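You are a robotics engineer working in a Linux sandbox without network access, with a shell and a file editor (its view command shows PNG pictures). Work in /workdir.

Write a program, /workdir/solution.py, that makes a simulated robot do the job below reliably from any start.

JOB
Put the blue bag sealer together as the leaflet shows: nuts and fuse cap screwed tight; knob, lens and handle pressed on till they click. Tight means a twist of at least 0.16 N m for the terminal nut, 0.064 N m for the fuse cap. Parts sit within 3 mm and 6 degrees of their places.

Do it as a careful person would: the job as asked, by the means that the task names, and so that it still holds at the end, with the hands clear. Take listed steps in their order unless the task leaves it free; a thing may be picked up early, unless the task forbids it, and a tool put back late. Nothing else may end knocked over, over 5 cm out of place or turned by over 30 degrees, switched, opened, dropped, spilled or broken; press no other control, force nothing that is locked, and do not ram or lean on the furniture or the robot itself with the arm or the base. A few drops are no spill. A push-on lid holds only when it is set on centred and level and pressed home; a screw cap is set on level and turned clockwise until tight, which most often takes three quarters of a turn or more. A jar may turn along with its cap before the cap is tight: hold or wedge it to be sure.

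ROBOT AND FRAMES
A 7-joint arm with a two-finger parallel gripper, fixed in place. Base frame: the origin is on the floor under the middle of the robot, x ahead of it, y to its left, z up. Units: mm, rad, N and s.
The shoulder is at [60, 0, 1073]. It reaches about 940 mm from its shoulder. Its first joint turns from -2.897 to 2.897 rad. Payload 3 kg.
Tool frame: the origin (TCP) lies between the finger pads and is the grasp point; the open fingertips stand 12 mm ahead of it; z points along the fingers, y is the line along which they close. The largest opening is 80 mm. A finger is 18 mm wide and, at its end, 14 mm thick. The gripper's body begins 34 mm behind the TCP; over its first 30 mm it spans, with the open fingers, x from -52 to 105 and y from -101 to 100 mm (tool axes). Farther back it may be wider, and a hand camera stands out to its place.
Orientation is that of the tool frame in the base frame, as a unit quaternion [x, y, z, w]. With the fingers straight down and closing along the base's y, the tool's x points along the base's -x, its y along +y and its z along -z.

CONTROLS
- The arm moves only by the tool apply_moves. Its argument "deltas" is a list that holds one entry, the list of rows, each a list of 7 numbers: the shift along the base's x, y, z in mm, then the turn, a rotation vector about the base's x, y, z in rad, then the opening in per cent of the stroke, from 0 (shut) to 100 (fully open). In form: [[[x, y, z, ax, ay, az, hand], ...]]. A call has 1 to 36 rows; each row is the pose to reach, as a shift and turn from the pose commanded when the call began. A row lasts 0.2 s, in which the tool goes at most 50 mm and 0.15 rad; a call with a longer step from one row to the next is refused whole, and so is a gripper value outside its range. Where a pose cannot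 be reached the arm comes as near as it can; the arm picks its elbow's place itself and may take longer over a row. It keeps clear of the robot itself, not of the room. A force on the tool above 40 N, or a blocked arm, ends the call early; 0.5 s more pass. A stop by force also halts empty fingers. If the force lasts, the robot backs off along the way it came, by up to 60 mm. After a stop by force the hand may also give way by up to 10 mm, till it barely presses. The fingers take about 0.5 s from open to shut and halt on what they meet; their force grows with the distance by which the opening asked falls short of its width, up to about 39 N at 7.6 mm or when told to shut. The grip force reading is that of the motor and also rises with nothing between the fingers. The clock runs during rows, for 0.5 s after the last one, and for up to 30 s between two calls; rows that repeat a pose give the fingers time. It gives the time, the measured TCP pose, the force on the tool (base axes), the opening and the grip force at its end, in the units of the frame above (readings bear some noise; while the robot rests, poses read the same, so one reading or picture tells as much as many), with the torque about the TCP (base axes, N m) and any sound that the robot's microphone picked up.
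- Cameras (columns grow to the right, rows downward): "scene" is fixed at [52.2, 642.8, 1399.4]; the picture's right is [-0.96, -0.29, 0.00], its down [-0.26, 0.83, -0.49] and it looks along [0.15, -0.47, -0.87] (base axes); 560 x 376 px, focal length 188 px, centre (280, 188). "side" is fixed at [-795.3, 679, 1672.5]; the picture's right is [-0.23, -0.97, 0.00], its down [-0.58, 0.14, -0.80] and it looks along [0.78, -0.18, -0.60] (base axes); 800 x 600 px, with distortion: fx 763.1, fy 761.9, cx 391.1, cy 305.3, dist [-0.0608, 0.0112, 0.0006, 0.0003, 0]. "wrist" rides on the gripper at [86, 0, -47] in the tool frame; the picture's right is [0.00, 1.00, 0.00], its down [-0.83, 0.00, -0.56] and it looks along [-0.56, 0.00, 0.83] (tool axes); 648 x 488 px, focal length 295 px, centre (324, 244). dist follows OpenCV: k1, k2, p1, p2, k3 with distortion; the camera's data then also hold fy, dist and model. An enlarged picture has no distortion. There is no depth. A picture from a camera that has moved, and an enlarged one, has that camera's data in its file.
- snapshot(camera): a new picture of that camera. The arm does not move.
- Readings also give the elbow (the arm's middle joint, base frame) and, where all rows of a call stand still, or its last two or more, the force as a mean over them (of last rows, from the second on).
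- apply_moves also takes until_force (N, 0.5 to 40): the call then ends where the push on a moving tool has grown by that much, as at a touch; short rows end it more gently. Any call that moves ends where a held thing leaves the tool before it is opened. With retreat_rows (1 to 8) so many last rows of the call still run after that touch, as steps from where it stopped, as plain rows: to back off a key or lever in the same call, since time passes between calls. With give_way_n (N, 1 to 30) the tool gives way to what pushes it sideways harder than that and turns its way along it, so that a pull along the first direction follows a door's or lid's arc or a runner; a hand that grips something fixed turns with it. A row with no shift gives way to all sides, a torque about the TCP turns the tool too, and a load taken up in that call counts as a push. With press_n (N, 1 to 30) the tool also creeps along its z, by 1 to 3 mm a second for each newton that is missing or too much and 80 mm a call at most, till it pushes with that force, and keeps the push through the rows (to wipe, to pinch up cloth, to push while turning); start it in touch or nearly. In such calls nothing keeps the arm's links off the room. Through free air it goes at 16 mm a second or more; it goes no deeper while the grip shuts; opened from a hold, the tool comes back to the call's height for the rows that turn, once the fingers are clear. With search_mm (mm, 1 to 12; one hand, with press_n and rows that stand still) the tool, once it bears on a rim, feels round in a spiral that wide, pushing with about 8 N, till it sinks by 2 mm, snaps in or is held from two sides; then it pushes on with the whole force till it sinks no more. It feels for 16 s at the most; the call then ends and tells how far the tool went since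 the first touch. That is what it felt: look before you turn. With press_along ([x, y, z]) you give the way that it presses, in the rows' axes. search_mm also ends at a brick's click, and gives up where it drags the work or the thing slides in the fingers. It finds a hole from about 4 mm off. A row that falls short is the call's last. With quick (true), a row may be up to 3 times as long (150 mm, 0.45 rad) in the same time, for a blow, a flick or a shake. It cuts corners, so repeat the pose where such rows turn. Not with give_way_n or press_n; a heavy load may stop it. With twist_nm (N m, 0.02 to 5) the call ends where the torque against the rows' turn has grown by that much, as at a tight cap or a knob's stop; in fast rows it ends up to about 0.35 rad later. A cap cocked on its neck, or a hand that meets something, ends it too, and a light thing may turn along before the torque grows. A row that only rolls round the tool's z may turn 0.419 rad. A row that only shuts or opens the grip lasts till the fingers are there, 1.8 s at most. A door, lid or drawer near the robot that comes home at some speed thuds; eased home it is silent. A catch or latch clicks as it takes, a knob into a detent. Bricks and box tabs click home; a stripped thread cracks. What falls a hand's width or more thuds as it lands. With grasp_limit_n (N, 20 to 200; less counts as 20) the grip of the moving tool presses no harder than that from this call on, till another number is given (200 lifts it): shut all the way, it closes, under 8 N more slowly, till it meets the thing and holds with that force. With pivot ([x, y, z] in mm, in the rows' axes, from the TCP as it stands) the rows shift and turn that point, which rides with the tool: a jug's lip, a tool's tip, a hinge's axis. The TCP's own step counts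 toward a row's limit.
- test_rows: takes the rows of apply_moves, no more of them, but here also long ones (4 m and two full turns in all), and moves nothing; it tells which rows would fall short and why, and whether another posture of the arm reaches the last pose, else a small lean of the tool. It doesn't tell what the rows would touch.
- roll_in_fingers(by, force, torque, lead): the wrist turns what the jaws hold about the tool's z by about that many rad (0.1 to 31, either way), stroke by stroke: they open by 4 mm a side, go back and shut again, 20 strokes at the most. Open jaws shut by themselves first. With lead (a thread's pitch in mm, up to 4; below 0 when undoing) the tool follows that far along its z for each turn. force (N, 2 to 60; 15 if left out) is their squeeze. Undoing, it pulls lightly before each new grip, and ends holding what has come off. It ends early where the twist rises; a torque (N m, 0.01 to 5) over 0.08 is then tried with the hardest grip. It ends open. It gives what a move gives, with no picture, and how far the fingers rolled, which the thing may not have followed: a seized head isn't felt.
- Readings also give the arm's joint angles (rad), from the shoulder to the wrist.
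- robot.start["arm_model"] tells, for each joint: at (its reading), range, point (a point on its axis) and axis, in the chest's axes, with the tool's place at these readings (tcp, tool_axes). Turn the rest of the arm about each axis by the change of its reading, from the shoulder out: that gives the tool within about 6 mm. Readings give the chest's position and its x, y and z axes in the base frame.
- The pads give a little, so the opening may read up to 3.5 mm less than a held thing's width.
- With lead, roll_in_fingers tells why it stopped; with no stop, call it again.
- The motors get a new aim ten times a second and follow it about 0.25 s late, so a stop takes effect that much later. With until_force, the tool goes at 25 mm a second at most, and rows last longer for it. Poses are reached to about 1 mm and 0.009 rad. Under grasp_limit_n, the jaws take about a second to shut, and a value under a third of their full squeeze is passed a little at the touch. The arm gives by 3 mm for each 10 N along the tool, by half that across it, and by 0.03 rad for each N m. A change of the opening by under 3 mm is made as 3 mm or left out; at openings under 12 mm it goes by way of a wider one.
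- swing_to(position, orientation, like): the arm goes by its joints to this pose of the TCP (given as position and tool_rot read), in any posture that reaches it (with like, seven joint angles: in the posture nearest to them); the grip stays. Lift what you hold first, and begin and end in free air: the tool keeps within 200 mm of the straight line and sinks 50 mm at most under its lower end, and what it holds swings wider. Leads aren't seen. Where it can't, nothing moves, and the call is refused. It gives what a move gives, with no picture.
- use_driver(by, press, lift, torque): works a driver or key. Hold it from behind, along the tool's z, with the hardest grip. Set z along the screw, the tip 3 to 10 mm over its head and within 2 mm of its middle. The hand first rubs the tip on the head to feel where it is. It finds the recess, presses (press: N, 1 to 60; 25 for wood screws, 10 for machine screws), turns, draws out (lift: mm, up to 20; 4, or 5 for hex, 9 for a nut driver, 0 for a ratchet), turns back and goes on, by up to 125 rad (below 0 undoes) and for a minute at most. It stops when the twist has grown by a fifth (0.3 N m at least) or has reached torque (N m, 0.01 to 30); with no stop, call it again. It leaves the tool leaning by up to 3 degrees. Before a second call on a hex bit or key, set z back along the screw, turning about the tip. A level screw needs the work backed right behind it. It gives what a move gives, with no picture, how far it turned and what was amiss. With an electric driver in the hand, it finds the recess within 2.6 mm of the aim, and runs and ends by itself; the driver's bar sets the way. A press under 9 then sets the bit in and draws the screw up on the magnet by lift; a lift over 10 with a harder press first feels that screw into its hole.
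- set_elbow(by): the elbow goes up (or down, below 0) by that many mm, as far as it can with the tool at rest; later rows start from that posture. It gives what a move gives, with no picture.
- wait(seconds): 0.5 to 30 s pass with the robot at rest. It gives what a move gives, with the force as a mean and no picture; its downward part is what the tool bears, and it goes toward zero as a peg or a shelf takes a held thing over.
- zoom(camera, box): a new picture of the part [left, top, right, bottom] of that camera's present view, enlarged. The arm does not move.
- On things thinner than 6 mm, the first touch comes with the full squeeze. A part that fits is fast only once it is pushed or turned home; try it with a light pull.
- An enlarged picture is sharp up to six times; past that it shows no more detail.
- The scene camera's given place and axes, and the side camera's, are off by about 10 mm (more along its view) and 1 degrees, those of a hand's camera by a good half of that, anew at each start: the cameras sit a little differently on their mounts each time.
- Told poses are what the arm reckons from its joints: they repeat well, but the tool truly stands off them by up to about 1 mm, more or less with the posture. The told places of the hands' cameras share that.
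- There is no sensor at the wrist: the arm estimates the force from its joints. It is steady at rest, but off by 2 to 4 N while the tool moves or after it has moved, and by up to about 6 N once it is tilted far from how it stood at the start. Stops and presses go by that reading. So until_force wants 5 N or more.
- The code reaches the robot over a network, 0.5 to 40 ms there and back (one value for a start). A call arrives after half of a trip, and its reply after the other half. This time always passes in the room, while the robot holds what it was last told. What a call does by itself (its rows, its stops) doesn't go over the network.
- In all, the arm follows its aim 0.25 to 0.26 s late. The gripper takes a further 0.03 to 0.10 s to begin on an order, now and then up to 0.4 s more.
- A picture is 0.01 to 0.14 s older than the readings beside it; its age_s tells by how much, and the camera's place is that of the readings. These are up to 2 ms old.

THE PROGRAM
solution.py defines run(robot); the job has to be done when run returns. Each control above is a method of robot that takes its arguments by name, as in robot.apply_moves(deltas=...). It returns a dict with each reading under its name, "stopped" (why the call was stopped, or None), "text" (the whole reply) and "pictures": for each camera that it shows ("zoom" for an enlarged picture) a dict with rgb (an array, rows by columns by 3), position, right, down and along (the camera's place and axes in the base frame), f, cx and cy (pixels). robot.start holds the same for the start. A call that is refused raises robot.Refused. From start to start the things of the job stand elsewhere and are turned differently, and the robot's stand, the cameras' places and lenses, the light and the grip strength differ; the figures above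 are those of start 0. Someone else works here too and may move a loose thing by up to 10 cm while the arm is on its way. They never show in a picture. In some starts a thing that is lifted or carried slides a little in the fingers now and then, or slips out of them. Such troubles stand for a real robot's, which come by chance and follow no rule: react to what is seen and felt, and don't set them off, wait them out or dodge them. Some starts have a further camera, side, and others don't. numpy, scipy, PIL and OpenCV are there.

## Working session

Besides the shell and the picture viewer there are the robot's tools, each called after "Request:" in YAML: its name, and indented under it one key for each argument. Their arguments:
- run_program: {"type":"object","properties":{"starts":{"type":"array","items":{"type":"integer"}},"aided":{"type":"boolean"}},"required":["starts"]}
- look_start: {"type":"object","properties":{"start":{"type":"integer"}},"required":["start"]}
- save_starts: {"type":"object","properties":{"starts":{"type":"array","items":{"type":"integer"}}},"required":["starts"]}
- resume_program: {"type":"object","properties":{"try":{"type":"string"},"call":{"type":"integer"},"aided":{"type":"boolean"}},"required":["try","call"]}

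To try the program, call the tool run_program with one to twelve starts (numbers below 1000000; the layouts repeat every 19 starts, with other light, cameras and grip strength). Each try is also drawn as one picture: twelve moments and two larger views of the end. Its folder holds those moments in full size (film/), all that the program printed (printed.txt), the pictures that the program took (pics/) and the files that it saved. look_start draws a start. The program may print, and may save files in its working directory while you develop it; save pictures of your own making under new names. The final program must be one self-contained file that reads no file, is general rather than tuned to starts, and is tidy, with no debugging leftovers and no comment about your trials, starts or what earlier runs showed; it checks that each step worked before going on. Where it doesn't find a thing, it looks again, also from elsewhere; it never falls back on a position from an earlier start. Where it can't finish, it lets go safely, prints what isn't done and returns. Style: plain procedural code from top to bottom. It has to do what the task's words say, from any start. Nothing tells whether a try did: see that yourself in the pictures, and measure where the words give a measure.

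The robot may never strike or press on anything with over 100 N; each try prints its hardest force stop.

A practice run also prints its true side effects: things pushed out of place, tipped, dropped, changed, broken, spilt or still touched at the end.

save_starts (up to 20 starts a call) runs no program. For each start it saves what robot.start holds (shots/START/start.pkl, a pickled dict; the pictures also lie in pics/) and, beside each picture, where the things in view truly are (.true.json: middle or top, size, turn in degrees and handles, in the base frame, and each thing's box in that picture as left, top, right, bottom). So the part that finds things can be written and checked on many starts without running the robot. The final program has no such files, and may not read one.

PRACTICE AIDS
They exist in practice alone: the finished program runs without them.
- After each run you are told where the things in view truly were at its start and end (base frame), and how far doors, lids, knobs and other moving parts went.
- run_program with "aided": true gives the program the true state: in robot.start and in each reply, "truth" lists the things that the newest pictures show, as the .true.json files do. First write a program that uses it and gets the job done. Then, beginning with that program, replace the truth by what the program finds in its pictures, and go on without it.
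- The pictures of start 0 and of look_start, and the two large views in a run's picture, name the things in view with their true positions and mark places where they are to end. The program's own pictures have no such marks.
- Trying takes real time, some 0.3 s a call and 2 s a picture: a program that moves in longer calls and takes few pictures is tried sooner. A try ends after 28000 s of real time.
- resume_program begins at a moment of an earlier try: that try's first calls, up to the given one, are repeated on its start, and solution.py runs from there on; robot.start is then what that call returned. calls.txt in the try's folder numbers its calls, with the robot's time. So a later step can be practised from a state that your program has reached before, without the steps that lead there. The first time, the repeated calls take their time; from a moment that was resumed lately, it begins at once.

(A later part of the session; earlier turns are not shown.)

```bash
cd /workdir && cat src/34_finding.py src/36_hunting.py src/40_robot.py
```

```text
# ---------------------------------------------------------------- finding a thing in pictures

PLAN_CELL = 1.5


def likeness(colours, name):
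    middle, spread = COLOURS[FACES[name][0]]
    return np.exp(-0.5 * (((colours - np.float32(middle)) / np.float32(spread)) ** 2).sum(axis=-1))


def face_mask(name, turn):
    """The thing's top face drawn on a grid of plan cells round its origin, and that grid."""
    patches = FACES[name][2]
    reach = int(max(np.hypot(abs(x) + a, abs(y) + b) for x, y, a, b, _ in patches) / PLAN_CELL) + 3
    grid = np.dstack(np.meshgrid(*[np.arange(-reach, reach + 1) * PLAN_CELL] * 2))
    turned = grid @ level_pose((0, 0, 0), turn)[:2, :2]
    outside = [np.linalg.norm(np.maximum(np.abs(turned - (x, y)) - (a - corner, b - corner), 0), axis=2) - corner
               for x, y, a, b, corner in patches]
    return np.clip(0.5 - np.min(outside, axis=0) / PLAN_CELL, 0, 1).astype(np.float32), grid


def face_size(name):
    return max(np.hypot(abs(x) + a, abs(y) + b) for x, y, a, b, _ in FACES[name][2])


def likely_poses(name, views, frame, area, turn_range, count):
    """Level poses on the frame's x-y plane where both the colour and the outline of the top face show."""
    total, weight = 0.0, 1e-3
    for view in views:
        plans = [plan_view(view, frame @ pose((0, 0, FACES[name][1])), *area, PLAN_CELL, layer)
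                 for layer in ("colours", "tones")]
        shown = plans[0][1][..., None].astype(np.float32)
        total = total + shown * np.dstack([likeness(plans[0][0], name), edge_field(plans[1][0], 1.2)])
        weight = weight + shown
    layers = cv2.split(total / weight)
    step = min(0.3, 6.0 / face_size(name))
    limit = min(turn_range, PERIODS[name] / 2, np.pi / 2) if name != "pin" else 0.0
    turns = np.linspace(-limit, limit, 2 * int(np.ceil(limit / step)) + 1)
    scores = []
    for turn in turns:
        mask = face_mask(name, turn)[0]
        dy, dx = np.gradient(cv2.GaussianBlur(mask, (0, 0), 0.7))
        rim = (dx ** 2 + dy ** 2).sum()
        colour, straight, slanted = (cv2.filter2D(layer, -1, kernel, borderType=cv2.BORDER_CONSTANT) for layer, kernel
                                     in zip(layers, (mask / mask.sum(), (dx ** 2 - dy ** 2) / rim, 2 * dx * dy / rim)))
        scores.append(colour * np.maximum(straight + slanted, 0))
    best, chosen, poses = np.max(scores, axis=0), np.argmax(scores, axis=0), []
    for _ in range(count):
        _, score, _, (column, row) = cv2.minMaxLoc(best)
        if score < 0.01:
            break
        poses.append(frame @ level_pose((*(area[0] + PLAN_CELL * np.array([column, row])), 0), turns[chosen[row, column]]))
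        cv2.circle(best, (column, row), int(12 / PLAN_CELL), 0, -1)
    return poses


def inner_points(name, count):
    """About so many points inside the thing, where it has its colour."""
    mask, grid = face_mask(name, 0.0)
    points = grid[mask > 0.99]
    points = points[np.random.default_rng(0).permutation(len(points))[:count]]
    return np.c_[points, np.full(len(points), 0.7 * FACES[name][1])]


def colour_share(name, T, views):
    """How well the thing has its colour, in the view that shows this best."""
    points, shares = apply(T, inner_points(name, 300)), [0.0]
    for view in views:
        pixels = project(view, points)
        shown = in_picture(view, pixels) & (sample(view["free"], pixels) > 254)
        if shown.mean() > 0.25:
            shares.append(float(likeness(sample(view["colours"], pixels[shown]), name).mean()))
    return max(shares)


def facing(views, T, count):
    """The views that have the thing nearest to their middle."""
    def off_axis(view):
        local = apply(inverse(view["camera"]), T[:3, 3])
        return np.arctan2(np.linalg.norm(local[:2]), local[2])
    return sorted(views, key=off_axis)[:count]


def flipped(name, T):
    return T @ pose(2 * MIDDLES[name], (np.pi, 0, 0))


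def righted(name, T):
    """The same pose, told with the thing's upright as near to the vertical as its symmetry allows."""
    if name in REVERSIBLE and T[2, 2] < -0.3:
        T = flipped(name, T)
    if name == "pin":
        return T @ pose(turn=(0, np.arctan2(T[2, 0], T[2, 2]), 0))
    if not PERIODS[name] and abs(T[2, 2]) < 0.999:
        return T @ pose(turn=(0, 0, np.arctan2(T[2, 1], T[2, 0])))
    return T


def telling_turns(name):
    """For each of the thing's axes, whether a turn about it shows."""
    return np.array([True, name != "pin", PERIODS[name] > 0])


def pin_down(name, guess, views, span=(6, 6, 4), turn_range=0.03, screens=()):
    """The pose of a thing that lies near the guess, and how sure that is (0 to 1)."""
    plumb, rise = np.abs(guess[2, :3]), 0.0 if name in ("tray", "rack") else 1.0
    slack = np.where(plumb > 0.9, 0.03, 0.001) if plumb.max() > 0.9998 else np.full(3, 0.05)
    count = int(np.ceil(turn_range * np.abs(BODIES[name]).max() / 3)) * telling_turns(name)[plumb.argmax()]
    turns = np.outer(np.arange(-count, count + 1) * turn_range / max(count, 1), UP)
    frame = level_pose(guess[:3, 3], yaw_of(guess))
    T = scan(SHAPES[name], guess, views, np.multiply(span, (1, 1, rise)), 2.0, turns, screens, frame)
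    T, share = fit(SHAPES[name], T, views, (3, 3, 3 * rise, *slack * telling_turns(name)),
                   screens=screens, ends=6.0 if name in LONG else 0.0)
    return righted(name, T), share * min(1.0, colour_share(name, T, views) / 0.2)


def find(name, views, frame, area, turn_range, doubts=()):
    """The best pose for the thing on the frame's x-y plane, and how sure that is.
    Each doubt is a place and the amount by which a find there counts less."""
    best = (None, 0.0)
    for guess in likely_poses(name, views, frame, area, turn_range, 5 + len(doubts) // 2):
        if name == "pin":
            found = [pin_down(name, guess, facing(views, guess, 3), (4, 4, 4), turn_range)]
        else:
            flips = (0, np.pi) if PERIODS[name] > np.pi else (0,)
            found = [pin_down(name, guess @ pose(turn=(0, 0, flip)), facing(views, guess, 3),
                              turn_range=min(0.15, 3 / face_size(name))) for flip in flips]
        for T, sure in found:
            sure -= sum(doubt for place, doubt in doubts if np.linalg.norm(T[:2, 3] - place[:2]) < 12)
            best = (T, sure) if sure > best[1] else best
    return best


# ---------------------------------------------------------------- finding a part that may lie any way up

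MAP_CELL = 3.0
MAP_LOW, MAP_HIGH = np.array([-800.0, -450.0]), np.array([800.0, 350.0])

# The ways a part can come to rest: its turn, and after how many half turns about the vertical it looks the same.
FLAT, ON_SIDE, ON_BACK, ON_END = (0, 0, 0), (np.pi / 2, 0, 0), (np.pi, 0, 0), (0, np.pi / 2, 0)
ROUND_RESTS = [(FLAT, 0), (ON_END, 2), (ON_BACK, 0)]
RESTS = {
    "bar": [(FLAT, 1), (ON_SIDE, 1)], "rail": [(FLAT, 1), (ON_SIDE, 1)], "element": [(FLAT, 1)],
    "cover": [(FLAT, 1), (ON_SIDE, 2), (ON_BACK, 1)], "fuse": [(FLAT, 0), (ON_END, 1)],
    "nut": ROUND_RESTS, "cap": ROUND_RESTS, "knob": ROUND_RESTS, "lens": ROUND_RESTS,
    "arm": [(FLAT, 2), (ON_SIDE, 2), ((-np.pi / 2, 0, 0), 2)], "pin": [((0, 0, -np.pi / 2), 2), (ON_SIDE, 0)],
    "handle": [(FLAT, 1), (ON_SIDE, 2), (ON_BACK, 1), (ON_END, 2)],
}


def height_map(points, radius):
    """The greatest height of the points (in the case's frame) within the radius of each cell."""
    points = points[((points[:, :2] > MAP_LOW) & (points[:, :2] < MAP_HIGH)).all(axis=1)]
    columns, rows = np.round((points[:, :2] - MAP_LOW) / MAP_CELL).astype(int).T
    heights = np.zeros(((MAP_HIGH - MAP_LOW) / MAP_CELL).astype(int)[::-1] + 2, np.float32)
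    np.maximum.at(heights, (rows, columns), points[:, 2])
    size = 2 * max(1, round(radius / MAP_CELL)) + 1
    return cv2.dilate(heights, cv2.getStructuringElement(cv2.MORPH_ELLIPSE, (size, size)))


def height_at(heights, spots):
    return sample(heights, np.round((spots - MAP_LOW) / MAP_CELL))


def resting_poses(name, rest, yaw, spots, heights):
    """The part's poses with its middle over each of the spots, as it lies on the two highest things under it."""
    body = apply(pose(turn=rest), BODIES[name] - MIDDLES[name])
    half = body[:, 0].max()
    stations = np.linspace(4 - half, half - 4, 2 * int(np.ceil(half / 10))) * (half > 15)
    underside = [body[np.abs(body[:, 0] - station) < 5 + 10 * (half < 15), 2].min() for station in stations]
    needed = height_at(heights, spots[:, None] + np.outer(stations, (np.cos(yaw), np.sin(yaw)))) - underside
    left, right = grid_of(*np.split(np.arange(len(stations)), 2)).T
    slopes = (needed[:, right] - needed[:, left]) / np.maximum(stations[right] - stations[left], 1)
    levels = needed[:, left] - slopes * stations[left]
    slope = np.take_along_axis(slopes, levels.argmax(axis=1)[:, None], axis=1)
    poses = np.tile(np.eye(4), (len(spots), 1, 1))
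    pitched = Rotation.from_rotvec(-np.arctan(slope) * (0, 1, 0)).as_matrix()
    poses[:, :3, :3] = level_pose((0, 0, 0), yaw)[:3, :3] @ pitched @ pose(turn=rest)[:3, :3]
    poses[:, :3, 3] = np.c_[spots, levels.max(axis=1)] - poses[:, :3, :3] @ MIDDLES[name]
    return poses


def rough_scores(name, poses, views, fields, inner):
    """How well each of many like poses has edges where the part has its outline, and its colour inside."""
    edges, colour, weight = 0.0, 0.0, 0.5
    for view, (field, likely) in zip(views, fields):
        eye = apply(inverse(poses[len(poses) // 2]), view["camera"][:3, 3])
        points, ways, _ = outline(SHAPES[name], eye, 3.0)
        shown = np.flatnonzero(~hidden(SHAPES[name], points, eye, -0.12))
        shown = shown[np.linspace(0, len(shown) - 1, min(len(shown), 40)).astype(int)]
        local = (inverse(view["camera"]) @ poses).astype(np.float32).transpose(1, 0, 2).reshape(-1, 4)
        points = np.c_[np.vstack([points[shown], inner]), np.ones(len(shown) + len(inner))]
        x, y, z = (local @ np.float32(points.T)).reshape(4, len(poses), -1)[:3]
        dx, dy, dz = (local[:, :3] @ np.float32(ways[shown].T)).reshape(4, len(poses), -1)[:3]
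        x, y, count = x / np.maximum(z, 1), y / np.maximum(z, 1), len(shown)
        dx, dy = dx - x[:, :count] * dz, dy - y[:, :count] * dz
        columns, rows = (np.float32(view["f"]) * ray + np.float32(centre) for ray, centre in zip((x, y), view["centre"]))
        found = cv2.remap(field, columns[:, :count], rows[:, :count], cv2.INTER_NEAREST)
        along = (found[..., 0] * (dy * dy - dx * dx) - 2 * found[..., 1] * dx * dy) / (dx * dx + dy * dy + 1e-3)
        edges, weight = edges + along.mean(axis=1), weight + found[..., 2].mean(axis=1)
        colour = colour + cv2.remap(likely, columns[:, count:], rows[:, count:], cv2.INTER_NEAREST).mean(axis=1)
    return edges / weight * np.clip(colour / weight / 0.3, 0.1, 1.0)


def likely_rests(name, views, frame, points, centre, radius):
    """The resting poses round the centre (in the frame) that suit the views best, each of them different."""
    cell, inner, found, fields = 4.0 if name in LONG else 2.5, inner_points(name, 12), [], []
    for view in views:
        scale = view["f"] / np.linalg.norm(view["camera"][:3, 3] - apply(frame, (*centre, 0)))
        field = np.dstack([edge_field(view["tones"], max(1.0, 0.6 * cell * scale)), np.ones_like(view["free"])])
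        free = np.float32(view["free"] > 0)
        fields.append((np.float32(field) * free[..., None], likeness(view["colours"], name) * free))
    for rest, period in RESTS[name]:
        half, width, _ = apply(pose(turn=rest), BODIES[name] - MIDDLES[name]).max(axis=0)
        heights = height_map(apply(inverse(frame), points), 3 if name in ("element", "pin") else min(half, width) - 4)
        along, across = (step * np.arange(-(radius // step), radius // step + 1) for step in (max(cell, half / 12), cell))
        grid = grid_of(along, across)
        grid = grid[np.hypot(*grid.T) <= radius]
        for yaw in np.arange(0, period * np.pi + 1e-6, min(0.3, cell / half)):
            poses = frame @ resting_poses(name, rest, yaw, centre + grid @ level_pose((0, 0, 0), -yaw)[:2, :2], heights)
            scores = rough_scores(name, poses, views, fields, inner)
            found += [(scores[best], poses[best], rest) for best in np.argsort(-scores)[:3 if period else 30]]
    chosen = []
    for _, T, rest in sorted(found, key=lambda candidate: -candidate[0]):
        middle = apply(T, MIDDLES[name])
        alike = [other for other, its_rest in chosen if its_rest == rest
                 and np.linalg.norm(apply(other, MIDDLES[name]) - middle) < (25 if name in LONG else 8)]
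        if all((T[:3, :3] * other[:3, :3]).sum() < 2.9 for other in alike) and len(alike) < 3 and len(chosen) < 16:
            chosen.append((T, rest))
    return [T for T, _ in chosen]


def overlap_share(name, T, others):
    """How much of the part would lie inside the other things (pairs of shape and pose)."""
    inside = np.zeros(1, bool)
    for shape, place in others:
        points = apply(inverse(place) @ T, inner_points(name, 60))
        inside = inside | hidden(shape, points, points + 1e-3, -0.3)
    return inside.mean()


def settle(name, guess, views, screens):
    """Like pin_down, for a part that may be propped up on something."""
    T, sure = pin_down(name, guess, views, (4, 4, 4), 0.04 if name in LONG else 0.15, screens)
    pitch, roll = (0.03, 0.2) if name in LONG else (0.25, 0.25)
    tilts = grid_of(roll * np.arange(-2, 3), pitch * np.arange(-2, 3), [0])
    frame = level_pose(apply(T, MIDDLES[name]), yaw_of(guess) if abs(guess[2, 0]) < 0.9 else 0)
    propped = scan(SHAPES[name], T, views, (4, 4, 6), 2.0, tilts, screens, frame)
    propped, better = pin_down(name, propped, views, (0, 0, 0), 0.0, screens)
    return (propped, better - 0.06) if better - 0.06 > sure else (T, sure)


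def hunt(name, views, frame, points, others, centre, radius, doubts=()):
    """The best pose for the part round the centre, lying on the points and clear of the others; and how sure that is."""
    found = []
    for guess in likely_rests(name, views, frame, points, centre, radius):
        found.append(pin_down(name, guess, views, (4, 4, 4), 0.04 if name in LONG else 0.15, others))

    def merit(candidate):
        T, sure = candidate
        sure -= sum(doubt for place, doubt in doubts if np.linalg.norm(T[:2, 3] - place[:2]) < 12)
        return T, sure - overlap_share(name, T, others)

    found = sorted(map(merit, found), key=lambda candidate: -candidate[1])[:4]
    return max(found + [merit(settle(name, T, views, others)) for T, _ in found], key=lambda candidate: candidate[1])


# ---------------------------------------------------------------- moving the arm
# "job" is a dict with the robot, its last reading, the opening it was last told, and what is known so far.

SHOULDER = np.array([60.0, 0.0, 1073.0])
FINGERTIP = 12.0
TRAVEL_HEIGHT = 160.0
TOUCH = 8.0


class Trouble(Exception):
    """A step did not work out."""


def hand_pose(place, heading, pitch=0.0):
    """Fingers down, with the camera looking along the heading; pitch turns the camera's view downward."""
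    return level_pose(place, heading) @ pose(turn=(0, np.pi + pitch, 0))


def shifted(T, shift):
    return pose(shift) @ T


def raised(T, height):
    return shifted(T, (0, 0, height))


def tilt_of(T):
    """The angle between a thing's upright and the vertical."""
    return np.arccos(np.clip(T[2, 2], -1, 1))


def heading_of(T):
    return np.arctan2(-T[0, 1], T[1, 1])


def azimuth_of(place):
    return np.arctan2(place[1] - SHOULDER[1], place[0] - SHOULDER[0])


def wrist_angle(T):
    """The hand's heading against the arm's, counted from the middle of the last joint's range."""
    return wrap(heading_of(T) - azimuth_of(T[:3, 3]) - np.pi / 4)


def within_reach(T):
    outward = T[:3, 3] - SHOULDER
    wrist = outward - 207 * T[:3, 2] - 88 * unit(outward - T[:3, 2] * (outward @ T[:3, 2]))
    return 215 < np.linalg.norm(wrist) < 708 and abs(wrist_angle(T)) < 2.75


def tool_pose(job):
    T = pose(job["reading"]["position"])
    T[:3, :3] = Rotation.from_quat(job["reading"]["tool_rot"]).as_matrix()
    return T


def path_between(start, end, pace, turn_pace, wound=0.0):
    """Poses from start to end, turning the way round that the wrist can go.
    Wound is by how many whole turns the wrist's angle at the start differs from what the pose tells."""
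    shift = end[:3, 3] - start[:3, 3]
    spin = wrist_angle(end) - wrist_angle(start) - 2 * np.pi * wound + wrap(azimuth_of(end[:3, 3]) - azimuth_of(start[:3, 3]))
    lean = turn_of(inverse(start) @ level_pose((0, 0, 0), -spin) @ end)
    count = max(1, int(np.ceil(max(np.linalg.norm(shift) / pace, np.hypot(spin, np.linalg.norm(lean)) / turn_pace))))
    poses = []
    for share in np.arange(1, count + 1) / count:
        T = level_pose((0, 0, 0), share * spin) @ start @ pose(turn=share * lean)
        T[:3, 3] = start[:3, 3] + share * shift
        poses.append(T)
    return poses


def command(job, control, **arguments):
    job["reading"] = getattr(job["robot"], control)(**arguments)
    return job["reading"]


def follow(job, poses, **options):
    """Goes through the poses, one to a row. Returns whether it got through without a stop."""
    while poses:
        here, rows = tool_pose(job), []
        step = poses[0] @ inverse(here)
        if np.linalg.norm(poses[0][:3, 3] - here[:3, 3]) > 49 or np.linalg.norm(turn_of(step)) > 0.149:
            return False
        for T in poses[:36]:
            turn = turn_of(T @ inverse(here))
            if np.linalg.norm(turn) > 2.8:
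                break
            rows.append([float(value) for value in (*(T[:3, 3] - here[:3, 3]), *turn, job["opening"])])
        if command(job, "apply_moves", deltas=[rows], **options)["stopped"]:
            return False
        poses = poses[len(rows):]
    return True


def move(job, *targets, pace=40.0, turn_pace=0.12, **options):
    """Goes through the target poses at the pace (mm a row). Returns whether it got there without a stop."""
    poses, start = [], tool_pose(job)
    wound = np.round((-job["reading"]["joint angles"][6] - np.pi / 4 - wrist_angle(start)) / (2 * np.pi))
    for target in targets:
        poses += path_between(start, target, pace, turn_pace, wound) + [target]
        start, wound = target, 0
    return follow(job, poses, **options)


def stay(job, rows, **options):
    return command(job, "apply_moves", deltas=[[[0.0] * 6 + [job["opening"]]] * rows], **options)


def set_opening(job, width, **options):
    """Opens or shuts the fingers to the width in mm; returns the width they come to."""
    job["opening"] = float(np.clip(100 * width / STROKE, 0, 100))
    return stay(job, 2, **options)["width"]


def at_height(job, T, height):
    """The pose straight above or below T, that far over the counter."""
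    return raised(T, job["case"][2, 3] + height - T[2, 3])


def travel(job, target):
    """Goes to the target: straight if it is close by, else up, over everything on the counter, and down."""
    here = tool_pose(job)
    if np.linalg.norm(target[:2, 3] - here[:2, 3]) < 15 and np.linalg.norm(turn_of(inverse(here) @ target)) < 0.15:
        return move(job, target)
    stops = [at_height(job, T, TRAVEL_HEIGHT) for T in (here, target)]
    return move(job, *[stop for stop, T in zip(stops, (here, target)) if stop[2, 3] > T[2, 3] + 1], target)


# ---------------------------------------------------------------- the hand camera

def told_camera(picture):
    T = pose(picture["position"])
    T[:3, :3] = Rotation.from_matrix(np.c_[picture["right"], picture["down"], picture["along"]]).as_matrix()
    return T


def take_view(job):
    """A picture from the hand camera, with all that is needed to measure in it."""
    picture = job["robot"].snapshot(camera="wrist")["pictures"]["wrist"]
    tool = told_camera(picture) @ inverse(job["told_mount"])
    view = {"rgb": picture["rgb"], "tones": tones_of(picture["rgb"]), "colours": colours_of(picture["rgb"]),
            "f": picture["f"], "centre": np.array([picture["cx"], picture["cy"]]) - 0.5,
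            "tool": tool, "screens": [(finger_shape(job["reading"]["width"]), tool)]}
    set_mount([view], job["mount"])
    return view


def set_mount(views, mount):
    for view in views:
        view["camera"] = view["tool"] @ mount
        view["free"] = free_of_fingers(view)


def viewpoint(job, target, heading, pitch, distance):
    """The hand's pose from which the camera looks straight at the target."""
    T = hand_pose((0, 0, 0), heading, pitch)
    camera = T @ job["mount"]
    return shifted(T, target - camera[:3, 3] - distance * camera[:3, 2])
```

```bash
cd /workdir && cat src/45_space.py src/50_survey.py src/60_fetch.py
```

```text
# ---------------------------------------------------------------- keeping clear of things

MARGIN = 10.0


def obstacles(job, part):
    """Points on everything, other than the part, that the hand has to keep clear of."""
    others = [("case", job["case"])] + [(thing["name"], thing["pose"]) for thing in job["things"]
                                        if thing is not part and thing["pose"] is not None]
    return np.vstack([job["backdrop"], *job["bumps"]] + [apply(T, BODIES[name]) for name, T in others])


def around(points, place, radius):
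    return points[np.hypot(*(points[:, :2] - place[:2]).T) < radius]


def hand_blocks(opening):
    """The fingertips, fingers, body and camera: how far each spans in x and in y to either side, and its front in z."""
    return [(-9, 9, opening / 2, opening / 2 + 14, FINGERTIP), (-11, 11, opening / 2 + 4, opening / 2 + 28, -8),
            (-35, 35, -101, 101, -34), (-52, 105, -45, 45, -34)]


def clearance(hand, opening, points):
    """The least gap between the points and the hand as it comes in to that pose."""
    x, y, z = apply(inverse(hand), points).T
    return min(np.max([back - x, x - ahead, inner - np.abs(y), np.abs(y) - outer, z - front], axis=0).min(initial=99.0)
               for back, ahead, inner, outer, front in hand_blocks(opening))


def lowest_point(hand, opening):
    """The height of the hand's lowest corner."""
    return min(apply(hand, grid_of((back, ahead), (-outer, outer), [front]))[:, 2].min()
               for back, ahead, _, outer, front in hand_blocks(opening))


def clear_height(job, hand, opening, points):
    """The pose at which the hand, on its way straight up from there, is clear of everything."""
    points = around(points, hand[:3, 3], 230)
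    hand = raised(hand, max(0.0, job["case"][2, 3] + RIM + MARGIN - lowest_point(hand, opening)))
    for _ in range(40):
        gap = clearance(hand, opening, points)
        if gap > MARGIN - 0.5:
            break
        hand = raised(hand, max(2.0, MARGIN - gap))
    return hand


def clear_with_load(job, part, hand, points):
    """The lowest pose straight above or below the hand's at which it and the held part are clear of everything."""
    frame = level_pose((*hand[:2, 3], 0), heading_of(hand))
    load = apply(inverse(frame) @ hand @ job["held"], BODIES[part["name"]][::5])
    local = apply(inverse(frame), around(points, hand[:3, 3], 260))
    below = ((local[:, :2] > load[:, :2].min(axis=0) - MARGIN) & (local[:, :2] < load[:, :2].max(axis=0) + MARGIN)).all(axis=1)
    ground = local[below, 2].max(initial=job["case"][2, 3] + RIM)
    return clear_height(job, raised(hand, ground + MARGIN - load[:, 2].min()), job["width"], points)


def transport(job, part, target):
    """Takes the held part to over the target, slowly and no higher than it takes to clear what is in the way."""
    here, points = tool_pose(job), obstacles(job, part)
    route = [here]
    if part["name"] in LONG and abs(wrist_angle(target) - wrist_angle(here)) > 1.6:
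        route += path_between(here, shifted(target, here[:3, 3] - target[:3, 3]), 12, 0.06)
    route += path_between(route[-1], target, 12, 0.06)
    needed = np.array([clear_with_load(job, part, T, points)[2, 3] for T in route])
    needed[[0, -1]] = np.maximum(needed[[0, -1]], (here[2, 3], target[2, 3]))
    heights = np.minimum(np.maximum.accumulate(needed), np.maximum.accumulate(needed[::-1])[::-1])
    poses = [here]
    for T, before, height, after in zip(route, np.r_[heights[0], heights], heights, np.r_[heights[1:], heights[-1]]):
        poses += path_between(poses[-1], raised(T, max(before, height, after) - T[2, 3]), 13, 0.07)
    return follow(job, poses[1:] + poses[-1:])


# ---------------------------------------------------------------- surveying the counter

SURE = 0.42

# Spots in the case's frame to look at, each with the hand's turn and pitch and the camera's distance.
OVERVIEW = [(340, -80, 0.0, 0.3, 270), (280, -70, 0.9, 0.1, 290), (90, 40, 1.5, 0.3, 330), (60, -80, -0.7, 0.2, 290),
            (-20, -70, 0.0, 0.0, 290), (-150, 10, 1.5, 0.3, 330), (-370, -70, 1.0, 0.25, 290), (-320, -70, 0.0, 0.2, 290)]

# Where in the case's frame things are looked for first, how high they lie, and how far they may be turned.
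COUNTER = ((-620, -280), (600, 180))
STRIP_TRAY = (((-560, -240), (-170, 120)), 12, 0.3)
FRONT = (((-250, -240), (250, -50)), 0, 0.5)
KNOB_TRAY = (((140, -240), (520, 120)), 3, np.pi)
HOMES = {"bar": STRIP_TRAY, "element": STRIP_TRAY, "cover": STRIP_TRAY, "rail": STRIP_TRAY, "arm": FRONT,
         "nut": KNOB_TRAY, "stand": KNOB_TRAY, "fuse": KNOB_TRAY, "cap": KNOB_TRAY, "knob": KNOB_TRAY,
         "lens": KNOB_TRAY, "handle": KNOB_TRAY, "pin": (KNOB_TRAY[0], 18, 0.5),
         "tray": (KNOB_TRAY[0], 0, 0.5), "rack": (STRIP_TRAY[0], 0, 0.3)}


def named(job, name):
    return next(thing for thing in job["things"] if thing["name"] == name)


def find_case(job):
    """Sweeps the camera round the robot until it sees the case; returns the views taken."""
    first = azimuth_of(tool_pose(job)[:3, 3])
    way = 0.35 if first < 0.45 else -0.35
    views, points = [], np.zeros((0, 3))
    for step in (0, 1, 2, 3, 4, 1.5, -1, -2, -3):
        azimuth = np.clip(first + step * way, -2.5, 2.5)
        move(job, hand_pose(SHOULDER + (380 * np.cos(azimuth), 380 * np.sin(azimuth), -30), azimuth))
        views.append(take_view(job))
        if len(views) < 2:
            continue
        job["mount"] = mount_by_fingers(views, job["told_mount"])
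        set_mount(views, job["mount"])
        points = np.vstack([points, matched_points(*views[-2:])])
        height = counter_height(points)
        if height is None:
            continue
        frame = level_pose((*SHOULDER[:2], height), azimuth - np.pi / 2)
        T, sure = find("case", views[-3:], frame, ((-600, 200), (600, 900)), np.pi / 2)
        if sure > 0.55:
            job["case"] = T
            return views
    raise Trouble("the sealer's case is not in sight")


def look_at(job, x, y, turn, pitch, distance):
    """A view of a spot in the case's frame, from the front turned by that much."""
    target, heading = apply(job["case"], (x, y, 0)), yaw_of(job["case"]) + np.pi / 2 + turn
    for extra in (0.0, 0.15, 0.3, -0.15, -0.3):
        T = viewpoint(job, target, heading, pitch + extra, distance)
        if within_reach(T):
            break
    travel(job, T)
    return take_view(job)


def look_over_counter(job, spots):
    """Takes views of the spots, beginning at the nearer end of their row."""
    here = apply(inverse(job["case"]), tool_pose(job)[:3, 3])
    if abs(spots[0][0] - here[0]) > abs(spots[-1][0] - here[0]):
        spots = spots[::-1]
    return [look_at(job, *spot) for spot in spots]


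def spot_thing(job, thing, views, area, heights, turn_range):
    """Looks for a thing in the views, within the area and at the heights given; returns whether it shows."""
    doubts = [(place, 0.12) for place in thing["missed"]]
    doubts += [(other["pose"][:3, 3], 1.0) for other in job["things"] if other is not thing
               and other["pose"] is not None and other["name"] == thing["name"]]
    found = [find(thing["name"], views, raised(job["case"], height), area, turn_range, doubts) for height in heights]
    T, sure = max(found, key=lambda candidate: candidate[1])
    thing["pose"] = T if sure > SURE else None
    return sure > SURE


def spot_loose_things(job, views):
    """Looks for everything that is not fitted yet where it usually lies; the fuse stands in its stand."""
    loose = [thing for thing in job["things"] if not thing["done"]]
    for thing in loose:
        thing["pose"] = None
    for thing in loose:
        area, height, turn_range = HOMES[thing["name"]]
        if thing["name"] == "fuse" and len(thing["missed"]) < 2 and named(job, "stand")["pose"] is not None:
            thing["pose"] = named(job, "stand")["pose"].copy()
        else:
            spot_thing(job, thing, views, area, [height], turn_range)


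def survey(job):
    """Finds the case, settles the camera's mount and the counter's height, and finds the loose parts."""
    high_views = find_case(job)
    views = look_over_counter(job, OVERVIEW)
    matches = counter_matches(views, job["case"], np.array([-600, -240]), (560, 80))
    if len(matches) > 40:
        job["mount"], job["case"][2, 3] = mount_by_counter(views, matches, job["mount"], job["case"][2, 3])
    set_mount(views + high_views, job["mount"])
    job["case"], _ = pin_down("case", job["case"], facing(views, job["case"], 3), (6, 6, 0), 0.02)
    marks = [matched_points(a, b) for a, b in zip(high_views + views, (high_views + views)[1:])]
    job["backdrop"] = apply(job["case"], backdrop_points(apply(inverse(job["case"]), np.vstack(marks))))
    job["overview"] = views
    spot_loose_things(job, views)


def fitted_shapes(job):
    return [(SHAPES[part["name"]], part["pose"]) for part in job["parts"] if part["done"]]


def set_case(job, T):
    """Gives the case, and the parts that are fitted to it, a new pose."""
    for part in job["parts"]:
        if part["done"]:
            part["pose"] = T @ inverse(job["case"]) @ part["pose"]
    job["case"] = T


def see_case(job, view, others=()):
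    """Corrects the pose of the case, which slides easily; returns whether it shows in the view."""
    shape, screens = SHAPES["case"], fitted_shapes(job) + list(others)
    turns = np.outer(np.linspace(-0.06, 0.06, 13), (0, 0, 1))
    T, share = fit_near_or_far(shape, job["case"], scan(shape, job["case"], [view], (12, 12, 0), 1.5, turns, screens),
                               view, (1, 1, 0.5, 0.0005, 0.0005, 0.003), screens)
    if share > 0.44:
        set_case(job, T)
    return share > 0.44


def look_for_case(job):
    """Finds the case again after it has been moved."""
    for turn in (0.0, 0.5):
        views = look_over_counter(job, [(60, -40, turn - 0.6, 0.2, 320), (-40, -40, turn + 0.3, 0.1, 320)])
        T, sure = find("case", views, job["case"], ((-330, -250), (330, 250)), np.pi / 2)
        if sure > 0.4:
            set_case(job, T)
            return
    raise Trouble("the sealer's case is not in sight")


def look_again(job):
    """Takes the views of the first survey once more, beginning at the nearer end of their row."""
    views, here = [], tool_pose(job)[:3, 3]
    first, last = (np.linalg.norm(job["overview"][end]["tool"][:3, 3] - here) for end in (0, -1))
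    for before in job["overview"][::1 if first < last else -1]:
        travel(job, before["tool"])
        views.append(take_view(job))
    return views


def look_for(job, part):
    """Looks all over the counter for a part that is not where it was thought to be."""
    job["opening"] = 100.0
    for turn in (0.0, -0.5):
        views = look_over_counter(job, [(x, y, own + turn, *rest) for x, y, own, *rest in OVERVIEW]) if turn else look_again(job)
        if not see_case(job, facing(views, job["case"], 1)[0]):
            look_for_case(job)
        spot_loose_things(job, views)
        heights = sorted({HOMES[part["name"]][1], 10 if part["name"] == "pin" else 2, DECK + 4})
        if part["pose"] is not None or spot_thing(job, part, views, COUNTER, heights, np.pi):
            return
    raise Trouble(f"the {part['label']} is not in sight")


# ---------------------------------------------------------------- fetching a part

# How each part is gripped: its width there, the TCP's place in its frame, and how far that may shift along the part.
GRIPS = {
    "bar": (22, (30, 0, 8.5), 90), "element": (6, (80, 0, 6.5), 90), "cover": (28.4, (30, 0, 10), 80),
    "rail": (13, (30, 0, 16.5), 70), "nut": (23, (0, 0, 15.5), 0), "fuse": (6.2, (0, 0, 32), 0),
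    "cap": (23.3, (0, 0, 22), 0), "knob": (25, (0, 0, 15), 0), "lens": (17, (0, 0, 15), 0),
    "arm": (36, (25, 0, 31), 50), "pin": (16, (0, -3, 3), 0), "handle": (46, (0, 0, 17), 0),
}
ROOM = 10.0
BEARER_X = 47.0


def pinches(name):
    """The places to pinch a part: a cost, the upright hand's pose in the part's frame, and the width there."""
    width, place, reach = GRIPS[name]
    if not PERIODS[name]:
        return [(0.8 * abs(aside), hand_pose(place, heading) @ pose((aside, 0, 0)), width)
                for heading in np.arange(24) * np.pi / 12 for aside in (0, -3, 3)]
    if name == "pin":
        return [(0, hand_pose(place, np.pi / 2), width), (8, hand_pose(place, -np.pi / 2), width)]
    if name == "handle":
        return [(5 * (quarter % 2), hand_pose(place, quarter * np.pi / 2), 72 if quarter % 2 else width) for quarter in range(4)]
    return [(0.05 * abs(along - place[0]) + 5 * (name == "arm" and flip > 0)
             + 15 * (place[2] < FINGERTIP and abs(abs(along) - BEARER_X) < 16),
             level_pose((0, 0, 0), flip) @ hand_pose((along, 0, place[2]), np.pi), width)
            for along in np.arange(-reach, reach + 1, 10) for flip in (0, np.pi)]


def grip_choices(job, part):
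    """The ways to grip the part, the cheapest first: a cost, the hand's pose in the part's frame, the same without
    the roll that the part takes on as the fingers shut, and the width."""
    width, place, _ = GRIPS[part["name"]]
    overlap = min(FACES[part["name"]][1], 35) + 8 * (part["name"] == "pin") + FINGERTIP - place[2]
    variants = [(25 * abs(lean) + 35 * abs(roll) + 1.5 * lift, pose((0, 0, -lift), (0, lean, 0)), pose(turn=(roll, 0, 0)))
                for lean, roll, lift in grid_of((0, -0.08, -0.16, -0.24, 0.12, 0.24), (0, -0.15, 0.15, -0.3, 0.3), (0, 2.5, 5, 7.5))
                if lift + abs(roll) * width / 2 < overlap - 3]
    usual, choices = yaw_of(job["case"]) + np.pi / 2 + 0.4, []
    for cost, grip, width in pinches(part["name"]):
        cost += 1.5 * abs(wrap(heading_of(part["pose"] @ grip) - usual))
        choices += [(cost + extra, grip @ leant @ rolled, grip @ leant, width) for extra, leant, rolled in variants]
    return sorted(choices, key=lambda choice: choice[0])


def seat_for(job, part, held):
    """The part's seat, turned in the way that suits the hand best among those that fit."""
    seat = job["case"] @ part["seat"]
    period = PERIODS[part["name"]]
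    turn = wrap(yaw_of(job["case"]) + part["heading"] - heading_of(seat @ inverse(held)))
    return seat @ pose(turn=(0, 0, period * np.round(turn / period) if period else turn))


def crowding(job, hand, width, points):
    """The cost of the hand coming close to things; it is high where it would touch them."""
    opening = min(STROKE, width + ROOM)
    gap = clearance(hand, opening, points)
    return 2 * max(0.0, 3 - gap) + 40 * (gap < 0.3) + 100 * (lowest_point(hand, opening) < job["case"][2, 3] + 0.3)


def choose_grip(job, part):
    """The best way to grip the part, with room for the hand both where the part lies and at its seat."""
    points, best = obstacles(job, part), (np.inf,)
    here, there = (around(points, T[:3, 3], 220) for T in (part["pose"], job["case"] @ part["seat"]))
    for cost, grip, square, width in grip_choices(job, part):
        if cost > best[0]:
            break
        hand = part["pose"] @ grip
        seated = raised(seat_for(job, part, inverse(square)) @ square, stop_distance(part, inverse(square)) + 0.5)
        if within_reach(hand) and within_reach(seated):
            cost += crowding(job, hand, width, here)
            cost += 20 * (cost < best[0] and clearance(seated, width + 6, there) < -1.2)
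            best = min(best, (cost, grip, square, width), key=lambda choice: choice[0])
    if len(best) == 1:
        raise Trouble(f"the {part['label']} is out of reach")
    return best[1:]


def screens_for(job, part):
    """The shapes that may hide some of the part."""
    stand = named(job, "stand")["pose"]
    screens = [(SHAPES["case"], job["case"])] + fitted_shapes(job)
    return screens + ([(SHAPES["stand"], stand)] if part["name"] == "fuse" and stand is not None else [])


def look_closely(job, part, views):
    """Takes one more view of a loose part and corrects its pose; returns whether it is still there."""
    views.append(take_view(job))
    T, sure = pin_down(part["name"], part["pose"], views, (6, 6, 2), screens=screens_for(job, part))
    _, still = pin_down(part["name"], T, views[-1:], (0, 0, 0), 0.0, screens_for(job, part))
    there = min(sure, still) > 0.8 * SURE
    if not there:
        part["missed"].append(part["pose"][:3, 3])
    part["pose"] = T if there else None
    return there


def feel_way(job, target, pace):
    """Goes to the target until the hand touches something; returns how far short of it the hand stays."""
    for _ in range(2):
        move(job, target, pace=pace, until_force=TOUCH)
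        short = np.linalg.norm(tool_pose(job)[:3, 3] - target[:3, 3])
        if short < 1.5:
            break
    return short


def let_go(job):
    set_opening(job, job["reading"]["width"] + 8)
    move(job, raised(tool_pose(job), 45), pace=10)
    set_opening(job, STROKE)
    job["held"] = None


def holding(job):
    return job["held"] is not None and job["reading"]["width"] > job["width"] - 2.5


def put_back(job, part):
    """Sets the part down where it was taken from, if it is still in the fingers, and lets go."""
    if holding(job) and transport(job, part, job["taken_at"]):
        feel_way(job, job["taken_at"], 3)
    part["pose"] = tool_pose(job) @ job["held"] if holding(job) else None
    let_go(job)


def look_from_above(job, part, hand, height, views):
    """Looks at the part with the open hand upright, that far over its pose; returns whether the part is there."""
    above = hand_pose(hand[:3, 3] + height * UP, heading_of(hand))
    above = above if within_reach(above) else raised(hand, height)
    job["opening"] = 100.0
    travel(job, clear_height(job, above, STROKE, obstacles(job, None)))
    return look_closely(job, part, views)


def grip_part(job, part):
    """Looks at the part on the way down and takes hold of it. Returns whether it is in the fingers."""
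    views = []
    if not look_from_above(job, part, part["pose"] @ choose_grip(job, part)[0], 135, views):
        return False
    grip, square, width = choose_grip(job, part)
    if not look_from_above(job, part, part["pose"] @ grip, 45, views):
        return False
    hand, opening = part["pose"] @ grip, min(STROKE, width + ROOM)
    job["opening"] = 100 * opening / STROKE
    move(job, clear_height(job, raised(hand, 28), opening, obstacles(job, None)), pace=8)
    if feel_way(job, hand, 5) > 3.5:
        job["bumps"].append(apply(tool_pose(job), grid_of((-6, 6), (-opening / 2 - 7, opening / 2 + 7), [FINGERTIP])))
    elif width - 4.5 < set_opening(job, 0, grasp_limit_n=200) < width + 2:
        job["held"], job["width"], job["taken_at"] = inverse(square), job["reading"]["width"], tool_pose(job)
        job["held"][[0, 2], 3] += (inverse(tool_pose(job)) @ hand)[[0, 2], 3]
        return True
    let_go(job)
    return False


def see_held(job, part, view):
    """Corrects where the part sits in the fingers, in which it may have slid; returns whether it shows there."""
    shape, start, screens = SHAPES[part["name"]], view["tool"] @ job["held"], screens_for(job, part)
    closing = np.abs(job["held"][1, :3]) > 0.7
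    freedom = np.r_[np.where(closing, 0.3, 1.0), np.where(closing, 0.02, 0.004)]
    if not PERIODS[part["name"]]:
        freedom = np.array([1, 1, 0.5, 0.005, 0.005, 0])
    tilts = np.outer(np.linspace(-0.24, 0.24, 17), (0, 1, 0))
    slid = scan(shape, start, [view], (9, 0, 9), 1.0, tilts, screens, view["tool"])
    T, share = fit_near_or_far(shape, start, slid, view, freedom, screens, 0.8)
    if share > 0.35:
        job["held"] = inverse(view["tool"]) @ T
    return share > 0.35 and holding(job)
```

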